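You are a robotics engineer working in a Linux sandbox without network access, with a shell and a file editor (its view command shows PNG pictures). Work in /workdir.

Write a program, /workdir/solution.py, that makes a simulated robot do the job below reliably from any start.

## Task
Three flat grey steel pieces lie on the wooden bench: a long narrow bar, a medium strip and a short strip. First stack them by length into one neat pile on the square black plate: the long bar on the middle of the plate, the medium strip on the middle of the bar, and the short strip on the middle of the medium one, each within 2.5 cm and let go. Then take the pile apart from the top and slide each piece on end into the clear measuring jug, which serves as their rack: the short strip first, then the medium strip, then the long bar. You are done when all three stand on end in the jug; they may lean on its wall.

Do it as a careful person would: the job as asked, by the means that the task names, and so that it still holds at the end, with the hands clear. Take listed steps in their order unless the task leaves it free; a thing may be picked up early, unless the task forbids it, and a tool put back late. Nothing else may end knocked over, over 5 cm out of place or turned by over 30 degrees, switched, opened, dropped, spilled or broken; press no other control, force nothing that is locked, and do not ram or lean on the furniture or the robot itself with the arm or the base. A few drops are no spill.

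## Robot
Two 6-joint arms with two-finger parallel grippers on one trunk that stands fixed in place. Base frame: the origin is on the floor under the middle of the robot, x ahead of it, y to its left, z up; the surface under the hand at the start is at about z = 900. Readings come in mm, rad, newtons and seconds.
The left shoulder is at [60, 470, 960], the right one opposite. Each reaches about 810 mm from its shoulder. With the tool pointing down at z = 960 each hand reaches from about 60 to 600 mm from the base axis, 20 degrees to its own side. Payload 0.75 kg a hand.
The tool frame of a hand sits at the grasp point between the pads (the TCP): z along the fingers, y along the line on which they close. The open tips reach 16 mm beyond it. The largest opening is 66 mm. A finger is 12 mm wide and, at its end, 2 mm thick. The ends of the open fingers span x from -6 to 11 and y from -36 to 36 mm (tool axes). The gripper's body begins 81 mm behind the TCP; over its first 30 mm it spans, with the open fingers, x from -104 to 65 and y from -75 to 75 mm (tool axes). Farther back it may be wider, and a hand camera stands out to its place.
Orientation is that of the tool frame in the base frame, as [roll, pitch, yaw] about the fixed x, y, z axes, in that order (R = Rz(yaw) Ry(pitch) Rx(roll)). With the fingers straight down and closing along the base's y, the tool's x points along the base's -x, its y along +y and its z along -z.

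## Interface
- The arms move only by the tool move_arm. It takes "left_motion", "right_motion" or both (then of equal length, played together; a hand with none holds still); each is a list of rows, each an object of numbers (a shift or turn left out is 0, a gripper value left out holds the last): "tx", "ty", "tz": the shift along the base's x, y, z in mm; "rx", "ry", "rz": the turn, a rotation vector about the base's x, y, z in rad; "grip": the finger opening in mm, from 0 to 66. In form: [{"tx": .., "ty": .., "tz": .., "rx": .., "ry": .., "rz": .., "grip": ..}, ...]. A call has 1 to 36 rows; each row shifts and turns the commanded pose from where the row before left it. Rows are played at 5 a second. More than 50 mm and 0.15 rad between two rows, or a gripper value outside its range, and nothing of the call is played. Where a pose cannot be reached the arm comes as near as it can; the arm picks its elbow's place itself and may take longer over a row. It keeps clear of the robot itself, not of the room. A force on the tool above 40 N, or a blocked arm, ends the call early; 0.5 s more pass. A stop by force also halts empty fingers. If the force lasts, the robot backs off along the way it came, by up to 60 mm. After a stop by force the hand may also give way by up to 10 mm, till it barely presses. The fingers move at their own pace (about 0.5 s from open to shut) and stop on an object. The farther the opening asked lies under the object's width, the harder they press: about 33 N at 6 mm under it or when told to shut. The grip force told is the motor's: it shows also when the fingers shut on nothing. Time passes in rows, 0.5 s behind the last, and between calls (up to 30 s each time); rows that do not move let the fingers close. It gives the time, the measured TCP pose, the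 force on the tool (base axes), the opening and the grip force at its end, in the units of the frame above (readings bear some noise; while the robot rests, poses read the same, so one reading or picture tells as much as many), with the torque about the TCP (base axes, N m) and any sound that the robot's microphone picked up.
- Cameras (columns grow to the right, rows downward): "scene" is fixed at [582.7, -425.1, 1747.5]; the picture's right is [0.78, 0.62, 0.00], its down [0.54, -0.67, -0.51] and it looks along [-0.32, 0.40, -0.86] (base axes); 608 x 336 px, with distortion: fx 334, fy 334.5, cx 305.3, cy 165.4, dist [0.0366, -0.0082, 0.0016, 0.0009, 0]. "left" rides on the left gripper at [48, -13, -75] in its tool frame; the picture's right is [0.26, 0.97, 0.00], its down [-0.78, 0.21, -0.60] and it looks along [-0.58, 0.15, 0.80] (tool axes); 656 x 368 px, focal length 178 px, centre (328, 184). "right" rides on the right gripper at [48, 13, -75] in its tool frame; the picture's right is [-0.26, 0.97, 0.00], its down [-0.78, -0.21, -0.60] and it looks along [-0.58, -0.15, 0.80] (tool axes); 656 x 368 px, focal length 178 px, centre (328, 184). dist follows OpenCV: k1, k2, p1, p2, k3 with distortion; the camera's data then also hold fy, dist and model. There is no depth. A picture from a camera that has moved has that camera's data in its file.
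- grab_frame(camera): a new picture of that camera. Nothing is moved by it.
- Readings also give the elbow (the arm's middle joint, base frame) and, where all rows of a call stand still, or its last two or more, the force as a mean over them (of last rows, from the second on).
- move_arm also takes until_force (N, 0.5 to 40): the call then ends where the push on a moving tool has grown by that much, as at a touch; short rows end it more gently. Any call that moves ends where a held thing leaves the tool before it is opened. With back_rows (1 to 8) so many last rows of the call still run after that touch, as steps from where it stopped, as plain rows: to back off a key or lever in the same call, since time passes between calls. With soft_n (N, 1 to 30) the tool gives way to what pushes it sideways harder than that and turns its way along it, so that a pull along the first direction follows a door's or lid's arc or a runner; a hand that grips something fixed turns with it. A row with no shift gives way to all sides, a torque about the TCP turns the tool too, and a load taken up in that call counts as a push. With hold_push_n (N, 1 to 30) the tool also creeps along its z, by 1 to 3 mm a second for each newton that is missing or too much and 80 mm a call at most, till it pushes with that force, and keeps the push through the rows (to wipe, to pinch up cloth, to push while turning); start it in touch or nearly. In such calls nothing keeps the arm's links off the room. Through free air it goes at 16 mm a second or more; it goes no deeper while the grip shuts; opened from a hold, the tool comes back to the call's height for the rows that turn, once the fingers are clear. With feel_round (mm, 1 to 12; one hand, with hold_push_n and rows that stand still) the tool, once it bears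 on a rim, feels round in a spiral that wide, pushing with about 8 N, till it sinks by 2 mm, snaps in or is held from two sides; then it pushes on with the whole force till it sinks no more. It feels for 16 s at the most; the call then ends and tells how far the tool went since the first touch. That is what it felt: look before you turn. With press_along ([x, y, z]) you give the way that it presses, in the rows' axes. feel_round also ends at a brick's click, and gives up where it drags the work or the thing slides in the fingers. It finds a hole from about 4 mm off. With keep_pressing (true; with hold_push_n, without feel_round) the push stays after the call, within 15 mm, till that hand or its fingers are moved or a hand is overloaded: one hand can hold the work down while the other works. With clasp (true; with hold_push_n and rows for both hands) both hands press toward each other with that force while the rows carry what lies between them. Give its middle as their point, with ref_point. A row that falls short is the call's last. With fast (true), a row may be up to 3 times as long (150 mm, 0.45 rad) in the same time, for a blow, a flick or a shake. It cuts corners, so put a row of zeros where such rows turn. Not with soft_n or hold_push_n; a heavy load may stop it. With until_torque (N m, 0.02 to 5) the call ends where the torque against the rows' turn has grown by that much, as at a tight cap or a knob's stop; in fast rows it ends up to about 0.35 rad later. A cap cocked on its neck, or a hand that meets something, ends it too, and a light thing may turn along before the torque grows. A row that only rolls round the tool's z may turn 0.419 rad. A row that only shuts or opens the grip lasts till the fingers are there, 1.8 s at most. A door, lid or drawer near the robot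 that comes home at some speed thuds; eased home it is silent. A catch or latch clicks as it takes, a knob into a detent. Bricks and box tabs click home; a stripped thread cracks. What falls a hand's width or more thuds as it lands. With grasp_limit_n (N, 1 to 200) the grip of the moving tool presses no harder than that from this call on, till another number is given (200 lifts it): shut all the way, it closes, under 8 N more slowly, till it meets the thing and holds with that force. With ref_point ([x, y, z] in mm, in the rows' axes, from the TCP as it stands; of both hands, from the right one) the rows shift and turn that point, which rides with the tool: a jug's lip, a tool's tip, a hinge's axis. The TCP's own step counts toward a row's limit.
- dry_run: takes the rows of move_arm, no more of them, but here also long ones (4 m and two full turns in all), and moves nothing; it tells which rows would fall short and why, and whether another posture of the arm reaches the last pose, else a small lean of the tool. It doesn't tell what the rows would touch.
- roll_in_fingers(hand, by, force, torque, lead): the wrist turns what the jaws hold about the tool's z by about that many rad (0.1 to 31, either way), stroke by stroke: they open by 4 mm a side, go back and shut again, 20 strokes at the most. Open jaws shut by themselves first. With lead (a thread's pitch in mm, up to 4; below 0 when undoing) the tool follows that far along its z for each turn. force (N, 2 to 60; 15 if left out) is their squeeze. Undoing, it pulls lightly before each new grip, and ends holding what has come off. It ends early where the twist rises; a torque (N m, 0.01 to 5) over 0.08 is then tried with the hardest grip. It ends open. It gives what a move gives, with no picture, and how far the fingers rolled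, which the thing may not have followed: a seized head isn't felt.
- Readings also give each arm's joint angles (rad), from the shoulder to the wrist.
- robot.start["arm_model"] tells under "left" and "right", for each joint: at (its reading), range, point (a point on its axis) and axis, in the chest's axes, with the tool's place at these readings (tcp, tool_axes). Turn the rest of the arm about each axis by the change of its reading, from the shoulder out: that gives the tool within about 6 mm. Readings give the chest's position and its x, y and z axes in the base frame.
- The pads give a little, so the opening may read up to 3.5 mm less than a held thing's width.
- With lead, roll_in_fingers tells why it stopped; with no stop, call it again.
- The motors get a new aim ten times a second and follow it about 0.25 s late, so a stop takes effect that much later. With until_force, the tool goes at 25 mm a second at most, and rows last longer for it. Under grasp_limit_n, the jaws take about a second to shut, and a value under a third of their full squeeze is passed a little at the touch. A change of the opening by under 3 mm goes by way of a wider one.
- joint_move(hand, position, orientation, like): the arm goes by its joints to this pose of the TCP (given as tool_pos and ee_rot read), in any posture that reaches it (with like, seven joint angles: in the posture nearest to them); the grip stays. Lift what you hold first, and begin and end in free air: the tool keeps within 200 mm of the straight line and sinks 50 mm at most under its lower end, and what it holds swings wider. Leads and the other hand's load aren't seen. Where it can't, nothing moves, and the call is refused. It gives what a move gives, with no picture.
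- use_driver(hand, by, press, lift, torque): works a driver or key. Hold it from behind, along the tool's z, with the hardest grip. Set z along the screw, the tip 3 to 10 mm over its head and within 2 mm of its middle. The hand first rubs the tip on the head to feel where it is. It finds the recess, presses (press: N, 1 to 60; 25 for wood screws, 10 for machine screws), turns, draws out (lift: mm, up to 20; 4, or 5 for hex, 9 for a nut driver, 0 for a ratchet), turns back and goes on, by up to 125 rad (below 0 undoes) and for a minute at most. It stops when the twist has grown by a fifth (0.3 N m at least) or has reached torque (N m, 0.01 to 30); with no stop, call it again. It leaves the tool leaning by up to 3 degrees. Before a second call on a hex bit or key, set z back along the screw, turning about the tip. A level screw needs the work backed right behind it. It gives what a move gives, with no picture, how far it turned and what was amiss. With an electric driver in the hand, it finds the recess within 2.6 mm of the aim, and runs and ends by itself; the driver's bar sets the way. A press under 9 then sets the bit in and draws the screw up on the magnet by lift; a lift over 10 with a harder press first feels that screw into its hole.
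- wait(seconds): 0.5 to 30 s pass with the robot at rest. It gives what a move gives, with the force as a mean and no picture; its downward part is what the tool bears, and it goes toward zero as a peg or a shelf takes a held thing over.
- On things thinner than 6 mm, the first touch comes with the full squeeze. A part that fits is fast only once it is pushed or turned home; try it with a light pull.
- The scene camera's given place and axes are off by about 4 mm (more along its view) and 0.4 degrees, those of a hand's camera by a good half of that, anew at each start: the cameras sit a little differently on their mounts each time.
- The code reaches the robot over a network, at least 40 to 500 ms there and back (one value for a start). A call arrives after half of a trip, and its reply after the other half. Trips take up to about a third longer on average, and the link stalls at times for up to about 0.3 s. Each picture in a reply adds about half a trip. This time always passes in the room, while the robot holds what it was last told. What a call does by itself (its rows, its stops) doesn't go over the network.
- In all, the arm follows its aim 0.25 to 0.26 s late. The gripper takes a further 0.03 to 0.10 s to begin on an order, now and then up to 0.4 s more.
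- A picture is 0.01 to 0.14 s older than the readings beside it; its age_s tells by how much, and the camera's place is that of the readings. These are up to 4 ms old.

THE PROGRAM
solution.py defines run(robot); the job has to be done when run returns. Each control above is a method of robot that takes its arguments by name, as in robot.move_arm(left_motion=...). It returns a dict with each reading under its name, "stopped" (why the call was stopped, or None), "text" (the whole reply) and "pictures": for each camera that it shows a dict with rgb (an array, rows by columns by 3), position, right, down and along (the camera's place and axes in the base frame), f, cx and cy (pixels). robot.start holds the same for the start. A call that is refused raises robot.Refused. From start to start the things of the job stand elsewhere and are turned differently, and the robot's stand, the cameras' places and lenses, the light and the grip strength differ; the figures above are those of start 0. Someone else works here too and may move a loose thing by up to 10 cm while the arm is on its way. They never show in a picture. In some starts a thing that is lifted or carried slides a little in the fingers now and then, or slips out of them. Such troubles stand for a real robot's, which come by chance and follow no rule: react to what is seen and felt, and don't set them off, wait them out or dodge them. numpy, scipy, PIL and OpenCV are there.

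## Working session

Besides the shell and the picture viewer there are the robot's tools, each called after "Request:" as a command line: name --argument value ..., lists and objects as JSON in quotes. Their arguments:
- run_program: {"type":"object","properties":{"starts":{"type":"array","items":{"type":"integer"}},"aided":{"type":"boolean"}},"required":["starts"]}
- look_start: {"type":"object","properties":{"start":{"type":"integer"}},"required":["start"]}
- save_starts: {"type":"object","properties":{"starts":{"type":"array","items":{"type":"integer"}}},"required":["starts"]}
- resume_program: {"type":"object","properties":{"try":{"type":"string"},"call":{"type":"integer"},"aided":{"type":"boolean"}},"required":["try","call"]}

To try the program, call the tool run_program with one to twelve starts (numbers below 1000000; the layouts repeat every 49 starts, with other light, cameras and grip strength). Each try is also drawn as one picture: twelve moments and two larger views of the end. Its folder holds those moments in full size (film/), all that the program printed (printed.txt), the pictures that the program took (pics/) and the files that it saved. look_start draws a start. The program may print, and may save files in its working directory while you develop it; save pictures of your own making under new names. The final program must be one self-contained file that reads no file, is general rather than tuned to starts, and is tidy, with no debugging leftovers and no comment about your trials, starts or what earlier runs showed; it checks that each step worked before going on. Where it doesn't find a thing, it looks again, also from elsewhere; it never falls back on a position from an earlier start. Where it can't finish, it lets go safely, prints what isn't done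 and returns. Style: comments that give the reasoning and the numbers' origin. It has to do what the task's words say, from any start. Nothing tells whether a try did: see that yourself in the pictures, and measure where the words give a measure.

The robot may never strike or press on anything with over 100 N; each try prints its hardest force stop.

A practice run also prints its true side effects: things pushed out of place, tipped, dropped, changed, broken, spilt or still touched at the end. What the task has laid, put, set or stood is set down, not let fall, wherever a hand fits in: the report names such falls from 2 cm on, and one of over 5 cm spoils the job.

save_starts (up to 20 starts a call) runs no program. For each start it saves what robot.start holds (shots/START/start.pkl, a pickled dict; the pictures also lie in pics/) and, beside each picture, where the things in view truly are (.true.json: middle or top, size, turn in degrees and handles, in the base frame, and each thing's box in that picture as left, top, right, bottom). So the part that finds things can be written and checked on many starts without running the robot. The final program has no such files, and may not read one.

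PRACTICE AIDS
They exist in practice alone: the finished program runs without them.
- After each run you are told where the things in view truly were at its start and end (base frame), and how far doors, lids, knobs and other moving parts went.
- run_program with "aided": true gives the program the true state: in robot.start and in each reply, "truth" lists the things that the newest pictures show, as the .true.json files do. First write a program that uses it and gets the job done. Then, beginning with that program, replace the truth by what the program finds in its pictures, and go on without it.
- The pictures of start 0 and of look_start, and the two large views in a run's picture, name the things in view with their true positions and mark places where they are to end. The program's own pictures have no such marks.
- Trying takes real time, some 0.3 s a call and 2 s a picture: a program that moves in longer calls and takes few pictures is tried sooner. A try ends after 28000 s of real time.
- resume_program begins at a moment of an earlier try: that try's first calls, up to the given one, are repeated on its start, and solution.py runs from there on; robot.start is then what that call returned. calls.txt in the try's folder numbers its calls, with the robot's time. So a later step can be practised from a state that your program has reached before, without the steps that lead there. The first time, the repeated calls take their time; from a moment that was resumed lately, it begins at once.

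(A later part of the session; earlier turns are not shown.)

```bash
cd /workdir; sed -n 1,380p src/p4.py
```

```text
# ------------------------------------------------------------------------------------ moving

FIRM = 200.0  # as a limit on the grip this means none
# Grips under which a piece swivels, yet which bear five times its weight.
LOOSE = {SHORT: 12.0, MEDIUM: 14.0, BAR: 15.0}


class Hand:
    """Moves one arm through true poses.

    Rows shift the arm's aim, and a joint follows only once the aim leads it by enough to overcome
    its friction; on turning back that costs up to 25 mm at the hand. So the rows add that lead, and
    each call starts from the pose that was read, which makes up for what the last one has missed.
    """

    def __init__(self, robot, planner, side):
        self.robot, self.planner, self.world, self.side = robot, planner, planner.world, side
        self.arm, self.width = self.world.arms[side], robot.start[side + "_gripper_width"]
        self.asked_width = self.width
        self.aim = self.angles + self.slack(self.angles)[1]
        self.home = planner.home(side)

    @property
    def pose(self):
        return self.world.true_pose(self.side, self.world.readings[self.side])

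    @property
    def held(self):
        return self.world.loads[self.side]

    @held.setter
    def held(self, held):
        self.world.loads[self.side] = held

    @property
    def angles(self):
        return self.arm.joints(self.world.readings[self.side])

    @property
    def excess(self):
        """By how much the load is more than the shoulder lifts, in N m."""
        return self.arm.burden(self.pose, WEIGHT[self.held.name] if self.held else 0.0) - LIFTS

    def slack(self, angles):
        """The lead that sets each joint moving, and the sag; both as the joint readings show them.

        The shoulder's grow with the reach and the load. The leads are taken a sixth short, so as not to overshoot.
        """
        reach = length((self.arm.wrist(self.arm.tool(angles)) - self.arm.shoulder)[:2]) / 600
        return (np.array([3.1, 3.5 + (22 if self.held else 18) * reach, 8.0, 3.0, 4.2, 3.4]) / 1000,
                np.array([0, (49 if self.held else 34) * reach, 0, 0, 0, 0]) / 1000)

    def call(self, rows, driven=0.0, **options):
        """Play rows, and return why they were stopped, if they were.

        `driven` is 1 or -1 for each joint that the rows end by turning that way.
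        """
        try:
            reply = self.robot.move_arm(**{self.side + "_motion": rows}, **options)
        except self.robot.Refused as refusal:
            raise Stuck(f"a move was refused: {refusal}")
        stopped = reply["stopped"]
        if stopped:  # give the fingers time to shut, if they have lost their load
            reply = self.robot.wait(seconds=1)
        self.world.readings = {side: arm.reading(reply) for side, arm in self.world.arms.items()}
        self.width = reply[self.side + "_gripper_width"]
        band, sag = self.slack(self.angles)
        lead = self.aim - self.angles - sag
        # A shoulder that cannot lift keeps its aim, or each call would raise that further.
        overtaxed = (np.arange(6) == 1) & (lead > band) & (self.excess > 0.1)
        lead = np.select([overtaxed, driven != 0], [lead, driven * band], np.clip(lead, -band, band))
        self.aim = self.angles + sag + (-band if stopped else lead)
        if self.held and not self.holds(self.held.name):
            name = self.held.name
            self.world.lose(name, (self.pose @ self.held.frame)[:3, 3])
            self.held = None
            raise Stuck(f"the {name} has slipped out of the fingers")
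        return stopped

    def holds(self, name):
        return -6 < self.width - SIZE[name][1] < 4  # the pads give by up to 3.5

    def grip(self, opening, force=FIRM):
        self.asked_width = float(min(opening, OPEN))
        for _ in range(3):
            if not self.call([{"grip": self.asked_width}], grasp_limit_n=force):
                return
        raise Stuck(f"the {self.side} hand's fingers keep being stopped")

    def advance(self, poses, **options):
        """Go through as many of the poses as fit into a call. Returns their number, or 0 on a stop."""
        angles, rows, count = self.angles, [], 0
        lead = self.aim - angles - self.slack(angles)[1]
        for goal in self.world.joints(self.side, np.asarray(poses)):
            if goal[2] < min(16 * DEG, angles[2] - DEG):
                raise Stuck(f"the {self.side} arm does not reach so far")
            band, sag = self.slack(goal)
            # The lead swings over gradually, so that a joint that all but rests is not shaken.
            lead = np.clip(lead + 6 * (goal - angles), -band, band)
            start, angles, self.aim = self.aim, goal, goal + sag + lead
            twist = twist_between(self.arm.tool(start), self.arm.tool(self.aim))
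            # A stretched arm turns its joints slowly, or their drag would read as a collision.
            pace = np.interp(goal[2] / DEG, [40, 55, 70], [0.022, 0.05, 0.2])
            parts = 1 + int(min(max(length(twist[:3]) / 45, length(twist[3:]) / 0.14,
                                    np.abs(self.aim - start)[:3].max() / pace), 11))
            rows += [dict(zip(("tx", "ty", "tz", "rx", "ry", "rz"), (twist / parts).tolist()))] * parts
            count += 1
            if len(rows) > 24:
                break
        stopped = self.call(rows, np.trunc(lead / band), **options)
        return 0 if stopped or apart(self.pose, poses[count - 1]) > 50 else count

    def play(self, poses):
        """Go through the poses. Friction alone can stop a stretched arm, so it takes six stops to give up."""
        poses, stops = np.asarray(poses), 0
        while len(poses):
            count = self.advance(poses)
            if not count:
                stops, count = stops + 1, np.argmin(apart(poses, self.pose))
            if stops == 6:
                raise Stuck(f"the {self.side} arm is blocked")
            poses = poses[count:]

    def follow(self, way, stride):
        """Go along closely spaced poses, at most `stride` a row, and slower at the ends."""
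        steps = strides(way)
        distance, rows = np.r_[0, np.cumsum(steps)], np.r_[0, np.cumsum(steps / stride)]
        part = np.linspace(0, 1, 2 + int(1.4 * rows[-1]))[1:]
        index = np.searchsorted(rows, rows[-1] * (part - 0.4 * np.sin(2 * np.pi * part) / (2 * np.pi)) - 1e-6)
        # The first and last 40 mm are calls of their own, since the tight spots lie there.
        for chunk in np.split(way[index], np.searchsorted(distance[index], [40, max(distance[-1] - 40, 40)])):
            if len(chunk):
                self.play(chunk)

    def slide(self, shift, stride=12.0):
        """Go in a straight line."""
        way = shifted(self.pose, np.linspace(0, 1, 60)[:, None] * shift)
        self.follow(way, stride)
        self.settle(way[-1], 8.0)

    def settle(self, goal, tolerance=2.0):
        for _ in range(8):
            if apart(self.pose, goal) < tolerance:
                break
            self.play([goal])

    def travel(self, goal):
        way = self.planner.route(self.side, self.pose, goal, self.held, self.width)
        room = self.planner.room(self.side, way[1::4], self.width, self.held)
        self.follow(way, np.repeat(np.clip(room / 2.5, 10, 24 if self.held else 36), 4))
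        self.settle(goal, 6.0)

    def back_off(self):
        """Draw back along the fingers. A load too far out is first slid in; 35 mm take off 1 N m."""
        if self.excess > 0:
            self.slide(5 * UP - heading(self.angles[0]) * (35 * self.excess + 4), 5.0)
        self.slide(-HOVER * self.pose[:3, 2])

    def park(self):
        if length((self.pose - self.home)[:3, 3]) > 60:
            self.travel(self.home)

    def lower(self, way, probe, beyond, push=3.5):
        """Lower the tool's point `probe` until something bears it, or to `beyond` under its goal.

        `way` gives the pose for each height over the goal. The force reading is mostly friction,
        so a touch is told by the hand staying `push` mm behind its aim, which presses with 2 N a mm.
        Returns the height of the touch over the goal, or None.
        """
        def height(T):
            return carry(T, probe[None])[0, 2] - carry(way(0.0), probe[None])[0, 2]

        now, lost = height(self.pose), 0.0
        while now > 0.6 - beyond:
            step = min(2.5 if lost else np.clip(now - 6, 2.5, 10.0), now + beyond)
            stopped = not self.advance([way(now - step)])
            gone, now = now - height(self.pose), height(self.pose)
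            lost = lost + step - gone if gone < 0.6 * step else 0.0
            # A touch that comes too early has to prove itself by more of a push.
            if step <= 2.5 and gone < 0.35 * step and lost > max(push, min(now, 11)):
                if not stopped:  # a stop has taken the push off already
                    self.call([{"tz": float(lost - 1)}])
                return now
        return None

    def descend(self, goal, beyond):
        """Like lower, along the fingers to the pose `goal`, and straight down past it."""
        def way(height):
            return backed_off(goal, height / -goal[2, 2]) if height > 0 else shifted(goal, UP * height)

        return self.lower(way, Held.TIPS, beyond)

    def picture(self):
        data = self.robot.grab_frame(camera=self.side)["pictures"][self.side]
        return Picture(self.side, data, self.width, self.held)

    def look(self, wanted=()):
        """Learn from a picture, and return which of the wanted things it shows."""
        picture = self.picture()
        if self.held and self.held.hangs:
            self.gauge(picture)
        return self.world.study(picture, wanted)

    def gauge(self, picture):
        """See how the load hangs. Where the picture does not tell, it is taken to hang as before."""
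        swings = self.held.swing + np.arange(-30, 21, 2) * DEG
        picture.held = self.held = self.world.gauge(picture, self.held, swings) or self.held


# ----------------------------------------------------------------------------------- the job

# The job is given up when a step takes so many handlings, or goes wrong so often running in the same way.
HANDLINGS, REPEATS = 40, 6
UNDER = {BAR: PLATE, MEDIUM: BAR, SHORT: MEDIUM}
ENTRY = JUG_RIM + 30 - JUG_FLOOR  # the height over the jug's floor at which a piece waits


class Job:
    """The steps of the job. Each acts on what was last seen, and raises Stuck if that proves wrong."""

    def __init__(self, robot):
        self.robot = robot
        self.world = World({side: Arm(side, robot.start) for side in ("left", "right")})
        self.world.readings = {side: arm.reading(robot.start) for side, arm in self.world.arms.items()}
        self.planner = Planner(self.world, robot.start["pictures"])
        self.hands = {side: Hand(robot, self.planner, side) for side in self.world.arms}
        self.pile_was_built, self.racked = False, []
        self.racking = None  # the arm that fills the jug, and its heading
        self.at_jug = None  # the piece that was last taken there
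        self.handle_doubt = 8  # so many of the handle's 72 bearings may stay open

    def use(self, side):
        """The hand on that side, with the other one out of its way."""
        for hand in self.hands.values():
            if hand.side != side:
                hand.park()
        return self.hands.get(side)

    # -- looking

    def overview(self, wanted):
        picture = Picture("scene", self.robot.grab_frame(camera="scene")["pictures"]["scene"])
        seen = self.world.study(picture, wanted)
        if self.planner.bare is None:
            self.planner.map_bench(picture)
        return seen

    def inspect(self, side, point, wanted, views):
        """Look at a point with a hand's camera, from elsewhere than the `views` had so far."""
        hand = self.hands[side]
        view = self.planner.viewpoint(side, np.array([*point[:2], BENCH + 20]), hand.held, hand.width, views)
        if view is None:
            return set()
        views.append(view)
        self.use(side).travel(view)
        return hand.look(wanted)

    def take_stock(self):
        """Find all things that are not in the jug: by the scene camera, else by those of the hands."""
        world, jug = self.world, self.world.place(JUG)
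        self.use(None)
        # What is known goes from the bottom up. Of the rest the shortest goes first, for it could
        # pass for a longer one where it ends against something dark.
        wanted = [name for name in dict.fromkeys([*world.lying, PLATE, SHORT, MEDIUM, BAR, JUG])
                  if name not in self.racked]
        seen = self.overview(wanted)

        def missing():  # what lies under a piece that was seen needs no proof of its own
            return [name for name in wanted if name not in seen and name not in self.racked and not (
                name in world.flat_things() and seen.intersection(world.lying_on(name)))]

        def search(name):
            for side, view in self.planner.lookouts(name) if name in missing() else ():
                self.use(side).travel(view)
                seen.update(self.hands[side].look(missing()))
                if name not in missing():
                    break

        for name in missing():
            if world.place(name).any():
                search(name)
        # A piece that was lost over the jug and does not lie beside it is in it.
        name = self.at_jug
        if name in missing() and length((world.place(name) - [jug, world.place(JUG)])[:, :2]).min() < RIM_RADIUS + 20:
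            self.racked.append(name)
            world.jug_content = max(world.jug_content, JUG_FLOOR + SIZE[name][0])
            world.lose(name)
        if self.pile_was_built and PLATE in missing():  # it has served its purpose
            wanted.remove(PLATE)
        for name in missing():
            world.lose(name)
        if missing():
            self.use(None)
            seen |= self.overview(missing())
        for name in missing():
            search(name)
        if missing():
            raise Stuck("not found: " + ", ".join(missing()))

    def survey(self):
        """Find the things, and let each hand see them, which shows how its arm errs."""
        self.take_stock()
        world = self.world
        for side in ("right", "left"):
            views, shoulder = [], world.arms[side].shoulder
            for name in sorted(world.flat_things(), key=lambda n: length((world.place(n) - shoulder)[:2])):
                if len(views) < 2:
                    self.inspect(side, world.place(name), [], views)
        self.study_jug()
        return True

    def study_jug(self):
        """Look at the jug from several sides, until it is clear where its handle points."""
        world, views, seen = self.world, [], set()
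        near, far = sorted(self.hands, key=lambda s: length((world.place(JUG) - world.arms[s].shoulder)[:2]))
        for side in (near, near, near, far, far):
            if world.handle_bearings().sum() <= self.handle_doubt:
                return
            seen |= self.inspect(side, world.place(JUG), [JUG], views)
            if len(views) > 1 and not seen:
                world.lose(JUG)
                raise Stuck("the jug does not stand where it seemed to")
        self.handle_doubt = world.handle_bearings().sum() + 4  # more looks would tell no more

    # -- picking up and setting down

    def approach(self, hand, plan, wanted):
        """Hover over the best of the poses from `plan` until a look no longer shifts it.

        Returns that pose, and which of the wanted things were seen.
        """
        goal, seen = None, set()
        for _ in range(5):
            poses, cost = plan()
            poses, cost = poses.reshape(-1, 4, 4), cost.ravel()
            change = 0 * cost if goal is None else apart(poses, goal)
            best = np.argmin(cost + np.minimum(change / 3, 15))
            if cost[best] > 1.5 * LIMIT:
                break
            if goal is not None and change[best] < 12:
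                hand.settle(backed_off(poses[best], HOVER), 3.0)
                return poses[best], seen
            goal = poses[best]
            hand.travel(backed_off(goal, HOVER))
            seen = hand.look(wanted)
            if wanted and not seen:
                seen = self.overview(wanted)
        raise Stuck(f"the {hand.side} hand cannot get to its place")

    def missed(self, name, how):
        """The error to raise when a piece is not as thought. It is then looked for afresh."""
        self.world.lose(name, self.world.place(name))
        self.at_jug = None
        return Stuck(f"the {name} {how}")

    def pick(self, side, name, offset, onward=0.0):
        """Pinch a piece `offset` ahead of its middle. `onward` is the cost of each tilt later on."""
        hand, world, planner = self.use(side), self.world, self.planner

        def plan():
            poses, cost = planner.picks(side, name, offset)
            return poses, cost + np.minimum(onward - np.min(onward), LIMIT)

        grip, seen = self.approach(hand, plan, [name])
        if name not in seen:
            raise self.missed(name, "does not lie as it did")
        if world.lying_on(name):
            raise Stuck(f"something has come to lie on the {name}")
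        on_bench, flush = planner.tip_level(name) == BENCH, False
        if not on_bench:
            # The pictures give heights to 3 mm, too roughly for a pile, so the fingers feel its top first.
            tips = carry(grip, Held.TIPS[None])[0]
            spot = world.firm_point(name, tips)
            top, flush = world.height_at(name, spot), planner.flush(name, grip)
            hand.grip(6)
            touch = hand.descend(shifted(grip, [*(spot - tips)[:2], top - tip_height(grip)]), 7.0)
            if touch is None or touch > 7:
                raise self.missed(name, "does not lie at the height thought")
```

```bash
cd /workdir; sed -n 380,740p src/p4.py; cat src/scen.py
```

```text
                raise self.missed(name, "does not lie at the height thought")
            world.feel(side, top)
            underside = tip_height(hand.pose) - top + world.height_at(name, tips) - SIZE[name][2]
            hand.slide(-35 * grip[:3, 2])
            grip = shifted(grip, UP * (underside + SPARE * flush - tip_height(grip)))
        # Each finger comes down in the middle of the free space on its side.
        left, right = np.clip((planner.finger_room(name, grip) - 4) / 2, 1.5, 8.0)
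        grip = shifted(grip, grip[:3, 1] * (left - right) / 2)
        hand.grip(SIZE[name][1] + left + right)
        for _ in range(4):
            touch = hand.descend(grip, 8.0 if on_bench else 0.0)
            if not flush or tip_height(hand.pose) > tip_height(grip) - SPARE + 0.7:
                break
            hand.slide(-25 * grip[:3, 2])  # a joint that breaks free can take the hand too deep
        else:
            raise Stuck(f"the fingers do not stop level with the {name}")
        if touch is not None and touch > 4.5:
            raise self.missed(name, "leaves a finger no room to come down")
        if touch is not None and on_bench:
            world.feel(side, BENCH)
        place = world.place(name)
        if name not in hand.look([name]) or length((world.place(name) - place)[:2]) > 8:
            raise self.missed(name, "has moved from between the fingers")
        hand.grip(0, LOOSE[name] if offset else FIRM)
        if not hand.holds(name):
            raise self.missed(name, "was missed by the fingers")
        hand.held = Held.between(name, hand.pose, world.frame(name))
        del world.lying[name]
        if not offset:
            with self.lifting(hand):
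                hand.back_off()

    @contextlib.contextmanager
    def lifting(self, hand):
        """A piece that cannot be lifted may be caught under another, so it is let go again."""
        try:
            yield
        except Stuck:
            if hand.held:
                self.sink(hand)
            raise

    def let_go(self, hand):
        """Open the fingers on a piece that lies flat, draw back, and see where it lies."""
        name, frame = hand.held.name, hand.pose @ hand.held.frame
        self.world.put(name, [frame[0, 3], frame[1, 3], np.arctan2(frame[1, 0], frame[0, 0])], 4.0)
        hand.held = None
        hand.grip(SIZE[name][1] + 16)
        hand.back_off()
        hand.grip(OPEN)
        if name not in hand.look([name]):
            raise self.missed(name, "does not lie where it was put")

    def put(self, hand, aim, watched=()):
        """Set a level piece down on the place that `aim` gives; the `watched` things bear on that."""
        world, held = self.world, hand.held

        def plan():
            frames = [world.lying_frame(held.name, place, world.resting(held.name, place))
                      for place in (aim(), aim() + UP * np.pi)]
            poses = np.array(frames) @ np.linalg.inv(held.frame)
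            return poses, self.planner.hovering(hand.side, poses, hand.width + 16, held)

        goal, seen = self.approach(hand, plan, watched)
        if watched and not seen and hand.excess < 0:  # the load hides too much, so look from aside
            if not self.inspect(hand.side, world.place(PLATE), watched, []):
                raise Stuck("the plate does not lie as it did")
            goal, _ = self.approach(hand, plan, ())
        # If the pile is gone from under it, the piece goes on down to the bench.
        touch = hand.descend(goal, tip_height(goal) - BENCH + 10)
        if touch is None or touch > 20:
            raise Stuck(f"the {held.name} does not come to rest where it should")
        self.let_go(hand)

    def sink(self, hand):
        """Set a piece down right where it is, for want of a way to anywhere else."""
        name, start, room = hand.held.name, hand.pose, self.planner.floor_room(hand.pose, None)
        hand.grip(0, LOOSE[name])
        hand.lower(lambda height: shifted(start, (height - room) * UP), Held.TIPS, 35.0)
        hand.held = hand.held.swung(yaw_and_tilt(hand.pose)[1] - np.pi / 2)
        self.let_go(hand)

    def stand_up(self, hand, swing):
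        """Raise the pinched end until the piece hangs at about this swing, then clamp it."""
        name, planner = hand.held.name, self.planner
        with self.lifting(hand):
            for poses in np.split(planner.lift(hand.side, name, hand.pose, swing), 4):
                hand.play(poses)
        hand.settle(poses[-1], 6.0)
        force = LOOSE[name]
        for _ in range(4):
            tilt = yaw_and_tilt(hand.pose)[1]
            hand.held = hand.held.swung(np.clip(hand.held.swing, tilt - HANG, tilt + HANG))
            hand.gauge(hand.picture())
            hang, short = abs(tilt - hand.held.swing), swing - hand.held.swing
            if hang > 2 * HANG:
                force *= 0.8
                hand.grip(0, force)
            elif -10 * DEG < short < 7 * DEG:
                break
            else:  # the hand has to tilt farther than the swing wanted, by what friction holds
                hand.held = hand.held.swung(swing)
                hand.travel(planner.retilt(hand.side, hand.pose, hand.held, swing + np.sign(short) * hang))
        hand.grip(0)

    def lay_down(self, hand, spots, ahead=0.0):
        """Lay what a hand holds on the best of the spots, `ahead` being the cost of going on from each."""
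        planner, held = self.planner, hand.held
        flat, upright, cost = planner.laying(hand.side, held, spots)
        total = cost + (ahead + length(spots[:, :2] - hand.pose[:2, 3]) / 40)[:, None] + 1e6 * (cost > LIMIT)
        best = np.unravel_index(np.argmin(total), total.shape)
        if not held.hangs:
            return self.put(hand, lambda: spots[best[0]])
        # The foot is stood on the bench, and the loosened hand swings down about it.
        hand.travel(shifted(upright[best], 30 * UP))
        if hand.lower(lambda height: shifted(upright[best], height * UP), held.foot, 25.0) is None:
            raise Stuck(f"the {held.name} does not come to stand on the bench")
        hand.grip(0, LOOSE[held.name])
        arc = planner.arc(flat[best], SIZE[held.name][0] / 2 + held.ahead, 1.0, held.swing + HANG)
        for poses in np.array_split(arc[9:0:-1], 4):
            hand.play(poses)
        hand.descend(flat[best], 10.0)
        hand.held = held.swung(yaw_and_tilt(hand.pose)[1] - np.pi / 2)
        self.let_go(hand)

    def drag(self, side, name, which):
        """Slide a piece under the shut fingers, out of a place where it cannot be pinched."""
        hand, planner = self.use(side), self.planner
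        start, seen = self.approach(hand, lambda: [v[which] for v in planner.dragging(side, name)], [name])
        if name not in seen:
            raise self.missed(name, "does not lie as it did")
        _, shift, place = (v[which] for v in planner.drags(name))
        hand.grip(3)
        if hand.descend(start, 10.0) is None:
            raise self.missed(name, "does not lie at the height thought")
        hand.advance(shifted(hand.pose, np.linspace(0, 1, 15)[1:, None] * shift), hold_push_n=8, press_along=[0, 0, -1])
        self.world.moved_to(name, place)
        hand.back_off()
        hand.grip(OPEN)
        if name not in hand.look([name]):
            self.world.lose(name, place)
            self.take_stock()
        if length((self.world.place(name) - place)[:2]) > 0.7 * length(shift):
            planner.vain_drags.append(start)

    def relay(self, name, onward, direct=np.inf):
        """Move a piece to another place if it goes on from there for less than `direct`."""
        if direct < RELAY:
            return False
        cost, side, kind, detail, spots, ahead = self.planner.relay(name, onward)
        if cost + RELAY >= direct:
            return False
        hand = self.hands[side]
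        if kind == "drag":
            self.drag(side, name, detail)
            return True
        if kind == "end":
            self.pick(side, name, self.planner.end_offset(name))
            self.stand_up(hand, detail)
        else:
            self.pick(side, name, 0.0, detail)
        self.lay_down(hand, spots, ahead)
        return True

    def uncover(self, names):
        """Move the topmost of these pieces out of the way, if there is any."""
        for name in reversed(self.world.flat_things()):
            if name in names:
                if not self.relay(name, lambda spots: 0.0):
                    raise Stuck(f"the {name} is in the way and out of reach")
                return True
        return False

    # -- the pile

    def piled(self, name):
        """Whether a piece lies well within the 25 mm allowed, and squarely enough to bear the next."""
        world = self.world
        off = world.place(name) - world.place(UNDER[name])
        along, across = np.abs(off[:2] @ turn(2, world.place(name)[2])[:2, :2])
        return (abs(world.lying[name][0] - self.planner.pile_height(name)) < 1 and np.hypot(along, across) < 17
                and (name == BAR or across < 9 and abs(wrap(off[2], np.pi)) < 10 * DEG))

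    def build_pile(self):
        """Do one handling toward the pile. Returns whether it is finished."""
        world, planner = self.world, self.planner
        name = next((name for name in PIECES if not self.piled(name)), None)
        if name is None:
            self.pile_was_built = True
            return True
        under, later = UNDER[name], PIECES[PIECES.index(name) + 1:]
        if self.uncover([other for other in later if other in world.lying_on(name) + world.lying_on(PLATE)]):
            return False
        yaw = planner.pile_yaw() if name == BAR else None

        def aim():
            return np.r_[world.place(under)[:2], yaw] if name == BAR else world.place(under)

        put = {side: planner.piling(side, name, aim()) for side in self.hands}
        direct, side = min(((planner.picks(s, name, 0.0)[1] + put[s]).min(), s) for s in self.hands)
        if not self.relay(name, lambda spots: np.minimum.reduce([
                (planner.grips(s, name, spots, BENCH, 0.0)[1] + put[s]).min((-2, -1)) for s in self.hands]), direct):
            self.pick(side, name, 0.0, put[side])
            self.put(self.hands[side], aim, [PLATE, *PIECES[:PIECES.index(name)]])
        return False

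    # -- the jug

    def choose_racking(self):
        """The arm and the heading for all three pieces, so that they come to lean like books."""
        choices = []
        for side in self.hands:
            cost, yaw = self.planner.rack_yaw(side)
            cost += sum(min(self.planner.picks(side, name, self.planner.end_offset(name))[1].min(), 1.5 * RELAY)
                        for name in PIECES if name not in self.racked)
            choices.append((cost, side, yaw))
        return min(choices)[1:]

    def rack_next(self):
        """Do one handling toward the jug. Returns whether all three stand in it."""
        planner = self.planner
        name = next((name for name in reversed(PIECES) if name not in self.racked), None)
        if name is None:
            return True
        if self.uncover(self.world.lying_on(name)):
            return False
        if not self.racked or planner.best_swing(self.racking[0], name, self.racking[1])[0] > LIMIT:
            self.racking = self.choose_racking()
        (side, yaw), offset = self.racking, planner.end_offset(name)
        if not self.relay(name, lambda spots: planner.grips(side, name, spots, BENCH, offset)[1].min((-2, -1)),
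                          planner.picks(side, name, offset)[1].min()):
            self.pick(side, name, offset)
            self.stand_up(self.hands[side], planner.best_swing(side, name, yaw)[1])
            self.slide_in(self.hands[side], yaw)
            self.check_rack(side, name)
        return False

    def slide_in(self, hand, yaw):
        """Stand the hanging piece on the jug's floor and let go of it."""
        world, planner, name = self.world, self.planner, hand.held.name
        world.jug_content = max(world.jug_content, JUG_RIM)
        views, seen, misses, self.at_jug = [], set(), 0, name
        for _ in range(8):
            cost, lean, pinched = planner.slide_in(hand.side, hand.held, yaw)
            if cost > 2 * LIMIT:
                raise Stuck("the jug stands out of reach")

            def way(height):  # after a miss the foot goes nearer to the wall, behind the pieces before it
                return planner.in_jug(held, yaw, JUG_FLOOR + height, lean, pinched, FOOT - 6 * (misses % 3))

            held, place = hand.held, world.place(JUG)
            hand.travel(way(ENTRY))
            seen |= self.overview([JUG])
            if not seen:  # from here the hand's camera cannot see the jug
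                seen = self.inspect(hand.side, place, [JUG], views)
                continue
            if length((world.place(JUG) - place)[:2]) > 8:
                continue
            hand.gauge(hand.picture())
            held = hand.held
            hand.settle(way(ENTRY), 3.0)
            way_out = way(np.linspace(-22.0, ENTRY, 100))
            try:  # it takes some 20 N to wedge the foot in between the wall and the foot before it
                touch = hand.lower(way, held.foot, 22.0, 10.0 if self.racked else 3.5)
                if touch is not None and touch < 22 + 6 * misses:
                    self.racked.append(name)
                    hand.held = None
                    # Within the rim the fingers have room to open by 3 mm a side.
                    hand.grip(SIZE[name][1] + (20 if name == BAR else 6))
                    return
            finally:
                first = np.argmin(length((way_out - hand.pose)[:, :3, 3]))
                hand.follow(way_out[first:100 if hand.held else 75], 12.0)  # empty fingers are clear sooner
            misses += 1
        raise Stuck(f"the {name} does not go into the jug")

    def check_rack(self, side, name):
        """See that the jug still stands, and that the piece has not come to lie beside it."""
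        world, place = self.world, self.world.place(JUG)
        world.jug_content = max(world.jug_content, JUG_FLOOR + SIZE[name][0])
        world.lose(name, place)
        self.hands[side].grip(OPEN)
        self.use(None)
        stands = self.overview([JUG]) or self.inspect(side, place, [JUG], [])
        # The piece was let go on the floor of the jug, unless that had been moved away just before.
        if not stands or length((world.place(JUG) - place)[:2]) > 25:
            self.use(None)
            if self.overview([name]):  # the scene camera is too far off to be believed alone
                world.lose(name, world.place(name))
                if self.inspect(side, world.place(name), [name], []):
                    self.racked.remove(name)
                    raise Stuck(f"the {name} lies beside the jug")
        if not stands:
            raise Stuck("the jug does not stand as it did")

    # -- when something goes wrong

    def free_hands(self):
        """Get the hands clear of what they are at, and lay down what they hold."""
        for hand in self.hands.values():
            if not hand.held and hand.width > hand.asked_width + 4:  # the fingers have shut on something else
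                hand.grip(hand.width + 8)
            if hand.held and not hand.held.hangs and hand.excess > 0:
                self.sink(hand)
            if self.planner.floor_room(hand.pose, hand.held) < 20:
                hand.back_off()
            if hand.held:
                self.lay_down(hand, self.planner.free_spots(hand.held.name, hand.pose[:3, 3]))
            hand.grip(OPEN)

    def persist(self, step):
        """Repeat a step until it reports that it is finished, taking stock after each mishap."""
        troubles, shaken = [], False
        for _ in range(HANDLINGS):
            try:
                if shaken:
                    self.free_hands()
                    self.take_stock()
                    self.study_jug()
                    shaken = False
                if step():
                    return
            except Stuck as stuck:
                troubles, shaken = troubles + [str(stuck)], True
                if troubles[-REPEATS:] == [str(stuck)] * REPEATS:
                    raise
                print(f"Trying again: {stuck}.")
        raise Stuck("too much keeps going wrong")

    def wind_up(self):
        """End with empty hands that are clear of everything."""
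        for _ in range(3):
            try:
                self.free_hands()
                self.use(None)
                return
            except Stuck as stuck:
                print(f"While putting the arms away: {stuck}.")
        for hand in self.hands.values():
            with contextlib.suppress(Stuck):
                if hand.held:
                    self.sink(hand)


def run(robot):
    job = Job(robot)
    try:
        for step in (job.survey, job.build_pile, job.rack_next):
            job.persist(step)
        print("Done: the pile was built, and all three pieces stand in the jug.")
    except Stuck as stuck:
        undone = [] if job.pile_was_built else ["building the pile"]
        undone += [f"standing the {name} in the jug" for name in reversed(PIECES) if name not in job.racked]
        print(f"Given up: {stuck}. Not done: {', '.join(undone) or 'seeing that the jug still stands'}.")
    finally:
        job.wind_up()


# ---- practice scenarios (not part of the final file): pieces are let go askew over the pile
_S=dict(left={BAR:N_BAR,MEDIUM:N_MED,SHORT:N_SHO},up={SHORT:N_UP,MEDIUM:N_UP,BAR:0},pending=None,rng=None)
def _rng(job):
    if _S['rng'] is None: _S['rng']=np.random.default_rng(int(abs(job.robot.start['left_tool_pos'][0])*10)+SEED)
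    return _S['rng']
def _drop(job,hand,why):
    n=hand.held.name;c=(hand.pose@hand.held.frame)[:3,3];hand.held=None
    hand.grip(OPEN);hand.call([{},{}]);hand.slide(25*UP);hand.grip(0);job.world.lose(n,c);_S['pending']=n
    _S['k']=_S.get('k',0)+1
    raise Stuck(f"TEST {_S['k']} {n} {why}")
_put0=Job.put
def _put(job,hand,aim,watched=()):
    n=hand.held.name;r=_rng(job)
    if watched and _S['left'][n]>0:
        _S['left'][n]-=1;w=job.world
        for _ in range(40):
            a=aim();side=r.choice([-1,1])*(r.uniform(55,85) if n==BAR else r.uniform(9,42) if n==MEDIUM else r.uniform(12,50));along=r.normal()*28;yaw=r.normal()*(10 if r.random()<.7 else 45)*DEG
            p=a+heading(a[2])*along+heading(a[2]+np.pi/2)*side+UP*yaw
            P=np.array([w.lying_frame(n,q,[job.planner.pile_height(n)+12,0,0]) for q in(p,p+UP*np.pi)])@np.linalg.inv(hand.held.frame)
            c=job.planner.hovering(hand.side,P,OPEN,hand.held)
            if c.min()<60:
                g=P[c.argmin()];hand.travel(backed_off(g,35));hand.slide(35*g[:3,2]);_drop(job,hand,f'side {side:.0f} along {along:.0f} yaw {yaw/DEG:.0f}')
    return _put0(job,hand,aim,watched)
Job.put=_put
_up0=Job.stand_up
def _up(job,hand,swing):
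    n=hand.held.name;r=_rng(job)
    if job.pile_was_built and _S['up'][n]>0:
        _S['up'][n]-=1;arc=job.planner.lift(hand.side,n,hand.pose,swing)[:r.integers(3,7)];side=r.uniform(-60,60)
        hand.play(arc);T=shifted(hand.pose,hand.pose[:3,1]*side)
        if job.planner.cost(hand.side,T,OPEN)>30: side=-side
        hand.slide(hand.pose[:3,1]*side);hand.held=hand.held.swung(yaw_and_tilt(hand.pose)[1]-1.1);_drop(job,hand,f'from the arc {len(arc)} side {side:.0f}')
    return _up0(job,hand,swing)
Job.stand_up=_up
_ts0=Job.take_stock
def _ts(job):
    n,_S['pending']=_S['pending'],None;w=job.world
    n=n or next((m for m in PIECES if m not in w.lying and m not in job.racked and w.place(m).any()),None)
    if n and COLLECT:
        job.use(None);_log('PROBE',n);job.overview([]);_L['looks'][-1]['probe']=n
        for k,(side,view) in zip(range(3),job.planner.lookouts(n)):
            job.use(side).travel(view);job.hands[side].look([]);_L['looks'][-1]['probe']=n
        if job.inspect(side,w.place(n),[],[]) is not None: _L['looks'][-1]['probe']=n
        off=(w.place(PLATE)-_tplace(PLATE))*[1,1,0]
        for m in [m for m in w.flat_things([PLATE,n])]+[n]:
            if m==n or length((w.place(m)-_tplace(m)-off)[:2])>5: w.put(m,_tplace(m)+off,3.)
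        _log('SEEDED',_errs(w));return
    _ts0(job);_log('STOCK',_errs(w))
Job.take_stock=_ts
_rn0=Job.rack_next
def _rn(job): return len(job.racked)>=RACK or _rn0(job)
Job.rack_next=_rn
```

```bash
cd /workdir; cat lk.py; cat ds.py; cat src/devhook.py; sed -n 245,275p src/p3.py
```

```text
"""replay logged looks: python lk.py run idx...  (-r: rerun study; -p plain)"""
import sys,pickle,time
exec(open('t1.py').read().split("if __name__")[0]);exec(open('src/p3.py').read())
def world_of(L,snap):
    w=World({h:Arm(h,L['start']) for h in('left','right')});w.__dict__.update(pickle.loads(pickle.dumps(snap)));w.loads={k:held_of(v) for k,v in w.loads.items()};return w
def held_of(t): return None if t is None else Held(*t)
def pic_of(e): return Picture(e['source'],e['data'],e['opening'],held_of(e['held']))
if __name__=='__main__':
    a=[x for x in sys.argv[1:] if not x.startswith('-')];L=pickle.load(open(a[0]+'/log.pkl','rb'));ims=[]
    for i in map(int,a[1:]):
        e=L['looks'][i];pic=pic_of(e)
        if '-r' in sys.argv and e['kind']=='study':
            w=world_of(L,e['before']);print(i,w.study(pic,e['wanted']),errs(w,e['T']) if e['T'] else '')
        else: w=world_of(L,e.get('after',e['before']));w2=world_of(L,e['before']);w2.prepare(pic)
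        im=pic.rgb[:,:,::-1].clip(0,255).astype(np.uint8).copy() if '-p' in sys.argv else show(w,pic)
        cv2.putText(im,str(i),(5,18),0,.6,(0,255,255),2);ims.append(cv2.resize(im,(656,368)))
    cv2.imwrite('dev/a.png',mont(ims,3 if len(ims)>4 else 2))
"""Collect looks at jumbles into dev/jumble.pkl: python ds.py 'runs/040*' ..."""
import sys,glob,pickle,re,os
out=pickle.load(open('dev/jumble.pkl','rb')) if '-a' in sys.argv else []
import cv2,numpy as np
for g in sys.argv[1:]:
  for r in sorted(glob.glob(g)):
    if not os.path.exists(r+'/log.pkl'): continue
    L=pickle.load(open(r+'/log.pkl','rb'));lines=open(r+'/log.txt').read().split('\n');on=None
    for l in lines:
        m=re.search(r'Trying again: (?:TEST \d+|the) (long bar|medium strip|short strip)',l)
        if m: on=m[1]
        if re.search(r'grip \(0, ',l): on=None
        m=re.search(r'look#(\d+)',l)
        if m and on:
            e=L['looks'][int(m[1])]
            if e.get('probe') or on in e['wanted']:
                e=dict(e,run=r[5:],idx=int(m[1]),name=on);e['data']=dict(e['data']);e['data']['rgb']=cv2.imencode('.png',np.asarray(e['data']['rgb'],np.uint8))[1];out.append(e)
    pickle.dump({k:v for k,v in L['start'].items()},open('dev/start_%s.pkl'%r[5:],'wb'))
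os.makedirs('dev/j',exist_ok=True)
for e in out: pickle.dump(e,open('dev/j/%s_%03d.pkl'%(e['run'],e['idx']),'wb'))
print(len(out),sum(bool(e.get('probe')) for e in out))


# ---- practice logging (not part of the final file)
import pickle as _pk, time as _tm, traceback as _tb, copy as _cp
np.set_printoptions(precision=1, suppress=True, linewidth=220)
_TN={BAR:'sawn flat bar',MEDIUM:'long butt strip',SHORT:'short butt strip',PLATE:'scaly cover plate',JUG:'water jug'}
_L=dict(calls=[],looks=[],lines=[],T={},clock=0.,job=None)
def _log(*a): _L['lines'].append(f"[{len(_L['calls']):3d} {_L['clock']:5.0f}] "+' '.join(str(x) for x in a))
def _tplace(n):
    t=_L['T'][_TN[n]];c=np.array(t['centre'],float);a=np.radians(t['yaw'])
    if n==JUG:c=c-14.5*heading(a)
    return np.array([c[0],c[1],a])
def _errs(w):
    return ' '.join((f'<{w.lying[n]*[1,1/DEG,1/DEG]} t{_L["T"][_TN[n]]["tilt"]} z{_L["T"][_TN[n]]["centre"][2]-SIZE[n][2]/2}>' if n in PIECES and (abs(w.lying[n][1:]).max()>.01 or _L['T'][_TN[n]]['tilt']>1) else '')+f"{n[:3]}{(lambda d:np.r_[d[:2],wrap(d[2],np.pi/(2 if n==PLATE else 1))/DEG*(n!=JUG)])(w.place(n)-_tplace(n))}" for n in w.lying if _TN[n] in _L['T'])
class _Robot:
    def __init__(s,r): 
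        s._r=r;s.start=r.start;s.Refused=r.Refused;s._note(r.start)
        for c in('scene','left','right'):
            if c not in s.start.setdefault('pictures',{}): s.start['pictures'][c]=s.grab_frame(camera=c)['pictures'][c]
    def _note(s,rep):
        for t in rep.get('truth') or []: _L['T'][t['name']]=t
        _L['clock']=rep.get('clock',_L['clock'])
    def __getattr__(s,k):
        def f(**kw):
            rep=getattr(s._r,k)(**kw);s._note(rep)
            _L['calls'].append((k,kw,{a:b for a,b in rep.items() if a not in('pictures',)}))
            if rep.get('stopped'): _log('STOPPED',rep['stopped'][:90])
            return rep
        return f
def _snap(w):
    c=_cp.copy(w);c.loads={k:_hd(v) for k,v in w.loads.items()};return _pk.loads(_pk.dumps({k:v for k,v in c.__dict__.items() if k!='arms'}))
def _hd(h): return None if h is None else (h.name,float(h.swing),float(h.ahead),float(h.above))
_pi=Picture.__init__
def _pinit(s,source,data,opening=OPEN,held=None): _pi(s,source,data,opening,held);s.data=dict(data)
Picture.__init__=_pinit
_st,_rl,_ga,_rf=World.study,World.relocate,World.gauge,World.refine
def _study(w,pic,wanted):
    e=dict(kind='study',source=pic.source,data=pic.data,opening=pic.opening,held=_hd(pic.held),wanted=list(wanted),before=_snap(w),T=dict(_L['T']),call=len(_L['calls']));_L['looks'].append(e)
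    _L['sc']=[];_L['found']={};t0=_tm.process_time();c0=w.camera(pic);seen=_st(w,pic,wanted);e['after']=_snap(w)
    _log(f"  look#{len(_L['looks'])-1}",pic.source,'cam',(w.camera(pic)-c0)[:3,3],'conf',','.join(sorted((n or 'f')[:3] for n in _L['found'])),' '.join(_L['sc']),'seen',','.join(sorted(n[:3] for n in seen)),_errs(w),'H%d'%w.handle_bearings().sum(),'%.1fs'%(_tm.process_time()-t0))
    return seen
def _relocate(w,pic,n):
    r=_rl(w,pic,n);d=w.place(n)-r[1];_L['sc'].append(f"{n[:3]}={r[0]:.2f}"+(f"/{length(d[:2]):.0f}" if n in w.lying else ''));return r
def _refine(w,pic,st):
    f=_rf(w,pic,st);_L['found']=f;return f
def _gauge(w,pic,held,sw):
    _L['looks'].append(dict(kind='gauge',source=pic.source,data=pic.data,opening=pic.opening,held=_hd(held),before=_snap(w),T=dict(_L['T']),call=len(_L['calls'])))
    h=_ga(w,pic,held,sw);T=w.tool(pic);t=_L['T'].get(_TN[held.name]);g=h or held
    _log(f"  gauge#{len(_L['looks'])-1} {'ok' if h else 'FAILED'} tilt {yaw_and_tilt(T)[1]/DEG:.0f} swing {held.swing/DEG:.0f}->{g.swing/DEG:.1f} ahead {held.ahead:.0f}->{g.ahead:.1f} above {g.above:.1f}",*(('true hang',round(90-t['tilt'],1),'err',(T@g.frame)[:3,3]-t['centre']) if t else ()))
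    return h
World.study,World.relocate,World.gauge,World.refine=_study,_relocate,_gauge,_refine
def _short(x):
    if isinstance(x,Hand): return x.side
    if isinstance(x,np.ndarray) and x.shape==(4,4): return f"{np.round(x[:3,3])} yt{np.round(np.array(yaw_and_tilt(x))/DEG)}"
    if callable(x) or isinstance(x,np.ndarray) and x.size>4: return ''
    if isinstance(x,float): return f'{x:.2f}'
    return str(x)
def _wrap(cls,name,after=None):
    f=getattr(cls,name)
    def g(s,*a,**k):
        if after is None: _log(name,getattr(s,'side',''),*map(_short,a))
        r=f(s,*a,**k)
        if after: _log(after(s,a,r))
        return r
    setattr(cls,name,g)
for _n in('pick','put','stand_up','lay_down','slide_in','check_rack','drag','take_stock','let_go','free_hands'): _wrap(Job,_n)
def _true(s):
    t=s.held and _L['T'].get(_TN[s.held.name]);return f" held err {(s.pose@s.held.frame)[:3,3]-t['centre']} tilt {t['tilt']} z {t['foot_top_z']}" if t else ''
_wrap(Hand,'travel',lambda s,a,r:f"  travel {s.side} {_short(a[0])} off {(s.pose-a[0])[:3,3]} room {s.planner.room(s.side,s.pose,s.width,s.held):.0f} el {s.angles[2]/DEG:.0f}"+_true(s))
_wrap(Hand,'lower',lambda s,a,r:f"  lower -> {r if r is None else round(r,1)} off {(s.pose-a[0](0.))[:3,3]} el {s.angles[2]/DEG:.0f}"+_true(s))
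_wrap(Hand,'grip',lambda s,a,r:f"  grip {a} -> {s.width}"+_true(s))
_wrap(Planner,'relay',lambda s,a,r:f"  relay? {a[0]} {[_short(x) for x in r[:4]]}")
_wrap(Job,'choose_racking',lambda s,a,r:f"racking {r[0]} {r[1]/DEG:.0f}")
_run=run
def run(robot):
    import builtins
    global print
    def print(*a): builtins.print(f"[{_L['clock']:.0f}]",*a);_log('PRINT',*a)
    t0=_tm.process_time()
    try: _run(_Robot(robot))
    except Exception: print(_tb.format_exc())
    finally:
        if _L['T']: builtins.print('END',*[(n[:3],_L['T'][_TN[n]]['tilt'],_L['T'][_TN[n]]['foot_top_z'][0],int(length((np.array(_L['T'][_TN[n]]['centre'])-_tplace(JUG))[:2]))) for n in PIECES])
        builtins.print('calls',len(_L['calls']),'looks',len(_L['looks']),'cpu %.0f'%(_tm.process_time()-t0))
        open('log.txt','w').write('\n'.join(_L['lines'])+'\n')
        _pk.dump(dict(start={k:v for k,v in robot.start.items()},calls=_L['calls'],looks=_L['looks']),open('log.pkl','wb'))
        world, place = self.world, self.world.place(name)
        points, shifts, ends = self.drags(name)
        yaws = world.arms[side].bearing(place) + np.arange(-3, 4)[:, None] * 30 * DEG
        tilts = np.arange(-20, 21, 10) * DEG  # flatter fingers slide over the steel
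        T = pinch(points[:, None, None], world.height_at(name, points)[:, None, None], yaws, tilts, 0.0)
        cost = np.maximum.reduce([self.hovering(side, shifted(T, part * shifts[:, None, None]), 0.0)
                                  for part in (0, 0.5, 1)]) + ((tilts - 5 * DEG) / (10 * DEG)) ** 2
        cost += sum(RELAY * (apart(T, vain) < 25) for vain in self.vain_drags)
        # On its way the piece must not come nearer to anything that it does not pass over.
        under = [other for other in world.flat_things([name]) if name in world.lying_on(other)]
        crowding = self.crowding(name, place + np.linspace(0, 1, 6)[:, None, None] * shifts, under)
        free = crowding.max(0) < max(crowding[0, 0] + 10, 50)
        free &= self.bare_share(self.footprint(name, ends, 0.0)) > 0.8
        beside = [other for other in under if other != PLATE]
        left_on = sum(np.mean(world.gap(other, self.footprint(name, ends, 12.0)) < 0, -1) for other in beside)
        return T, cost + np.where(free, crowding[-1] + 2 * LIMIT * left_on + length(shifts) / 10, np.inf)[:, None, None]

    def relay(self, name, onward):
        """The best first move of a piece toward a place from which it can go on at the cost `onward`.

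        It is carried by its middle, or hanging by its end, or dragged. Returns the cost in all, the arm,
        the kind of move, its detail, and the free spots with the cost of going on from each.
        """
        place, end = self.world.place(name), self.end_offset(name)
        spots = self.free_spots(name, place)
        count, places = len(spots), np.concatenate([spots, self.drags(name)[2]])
        swings = np.array([10, 30]) * DEG
        middles, ends, hanging = {}, {}, {}
        for side in self.world.arms:
            middles[side] = self.grips(side, name, places, BENCH, 0.0)[1].min(-2)
            ends[side] = self.grips(side, name, places, BENCH, end)[1].min((-2, -1))
```

```bash
cd /workdir; export OMP_NUM_THREADS=1; python lk.py runs/040_start25 31 38; ls dev | head -50; ls dev/j | wc -l; df -h . | tail -1
```

```text
a.png
b.png
end.png
fit0.png
fit13.png
fit27.png
fit4.png
handle.pkl
j
jug0.npy
last_368.png
last_369.png
last_372.png
last_373.png
last_374.png
last_376.png
last_378.png
last_380.png
last_383.png
last_386.png
last_388.png
last_390.png
lifts.pkl
m_left_0.png
m_left_12.png
m_left_24.png
m_left_36.png
m_left_48.png
m_right_0.png
m_right_12.png
m_right_24.png
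m_right_36.png
m_right_48.png
m_scene_0.png
m_scene_12.png
m_scene_24.png
m_scene_36.png
m_scene_48.png
mock11.txt
mock5.txt
mockA.txt
mockB.txt
o0.txt
o1.txt
o35.txt
o35a.txt
o39.txt
o40.txt
pile0.png
pile1.png
580
/dev/vda        252G  5.1G   77G   7% /
```

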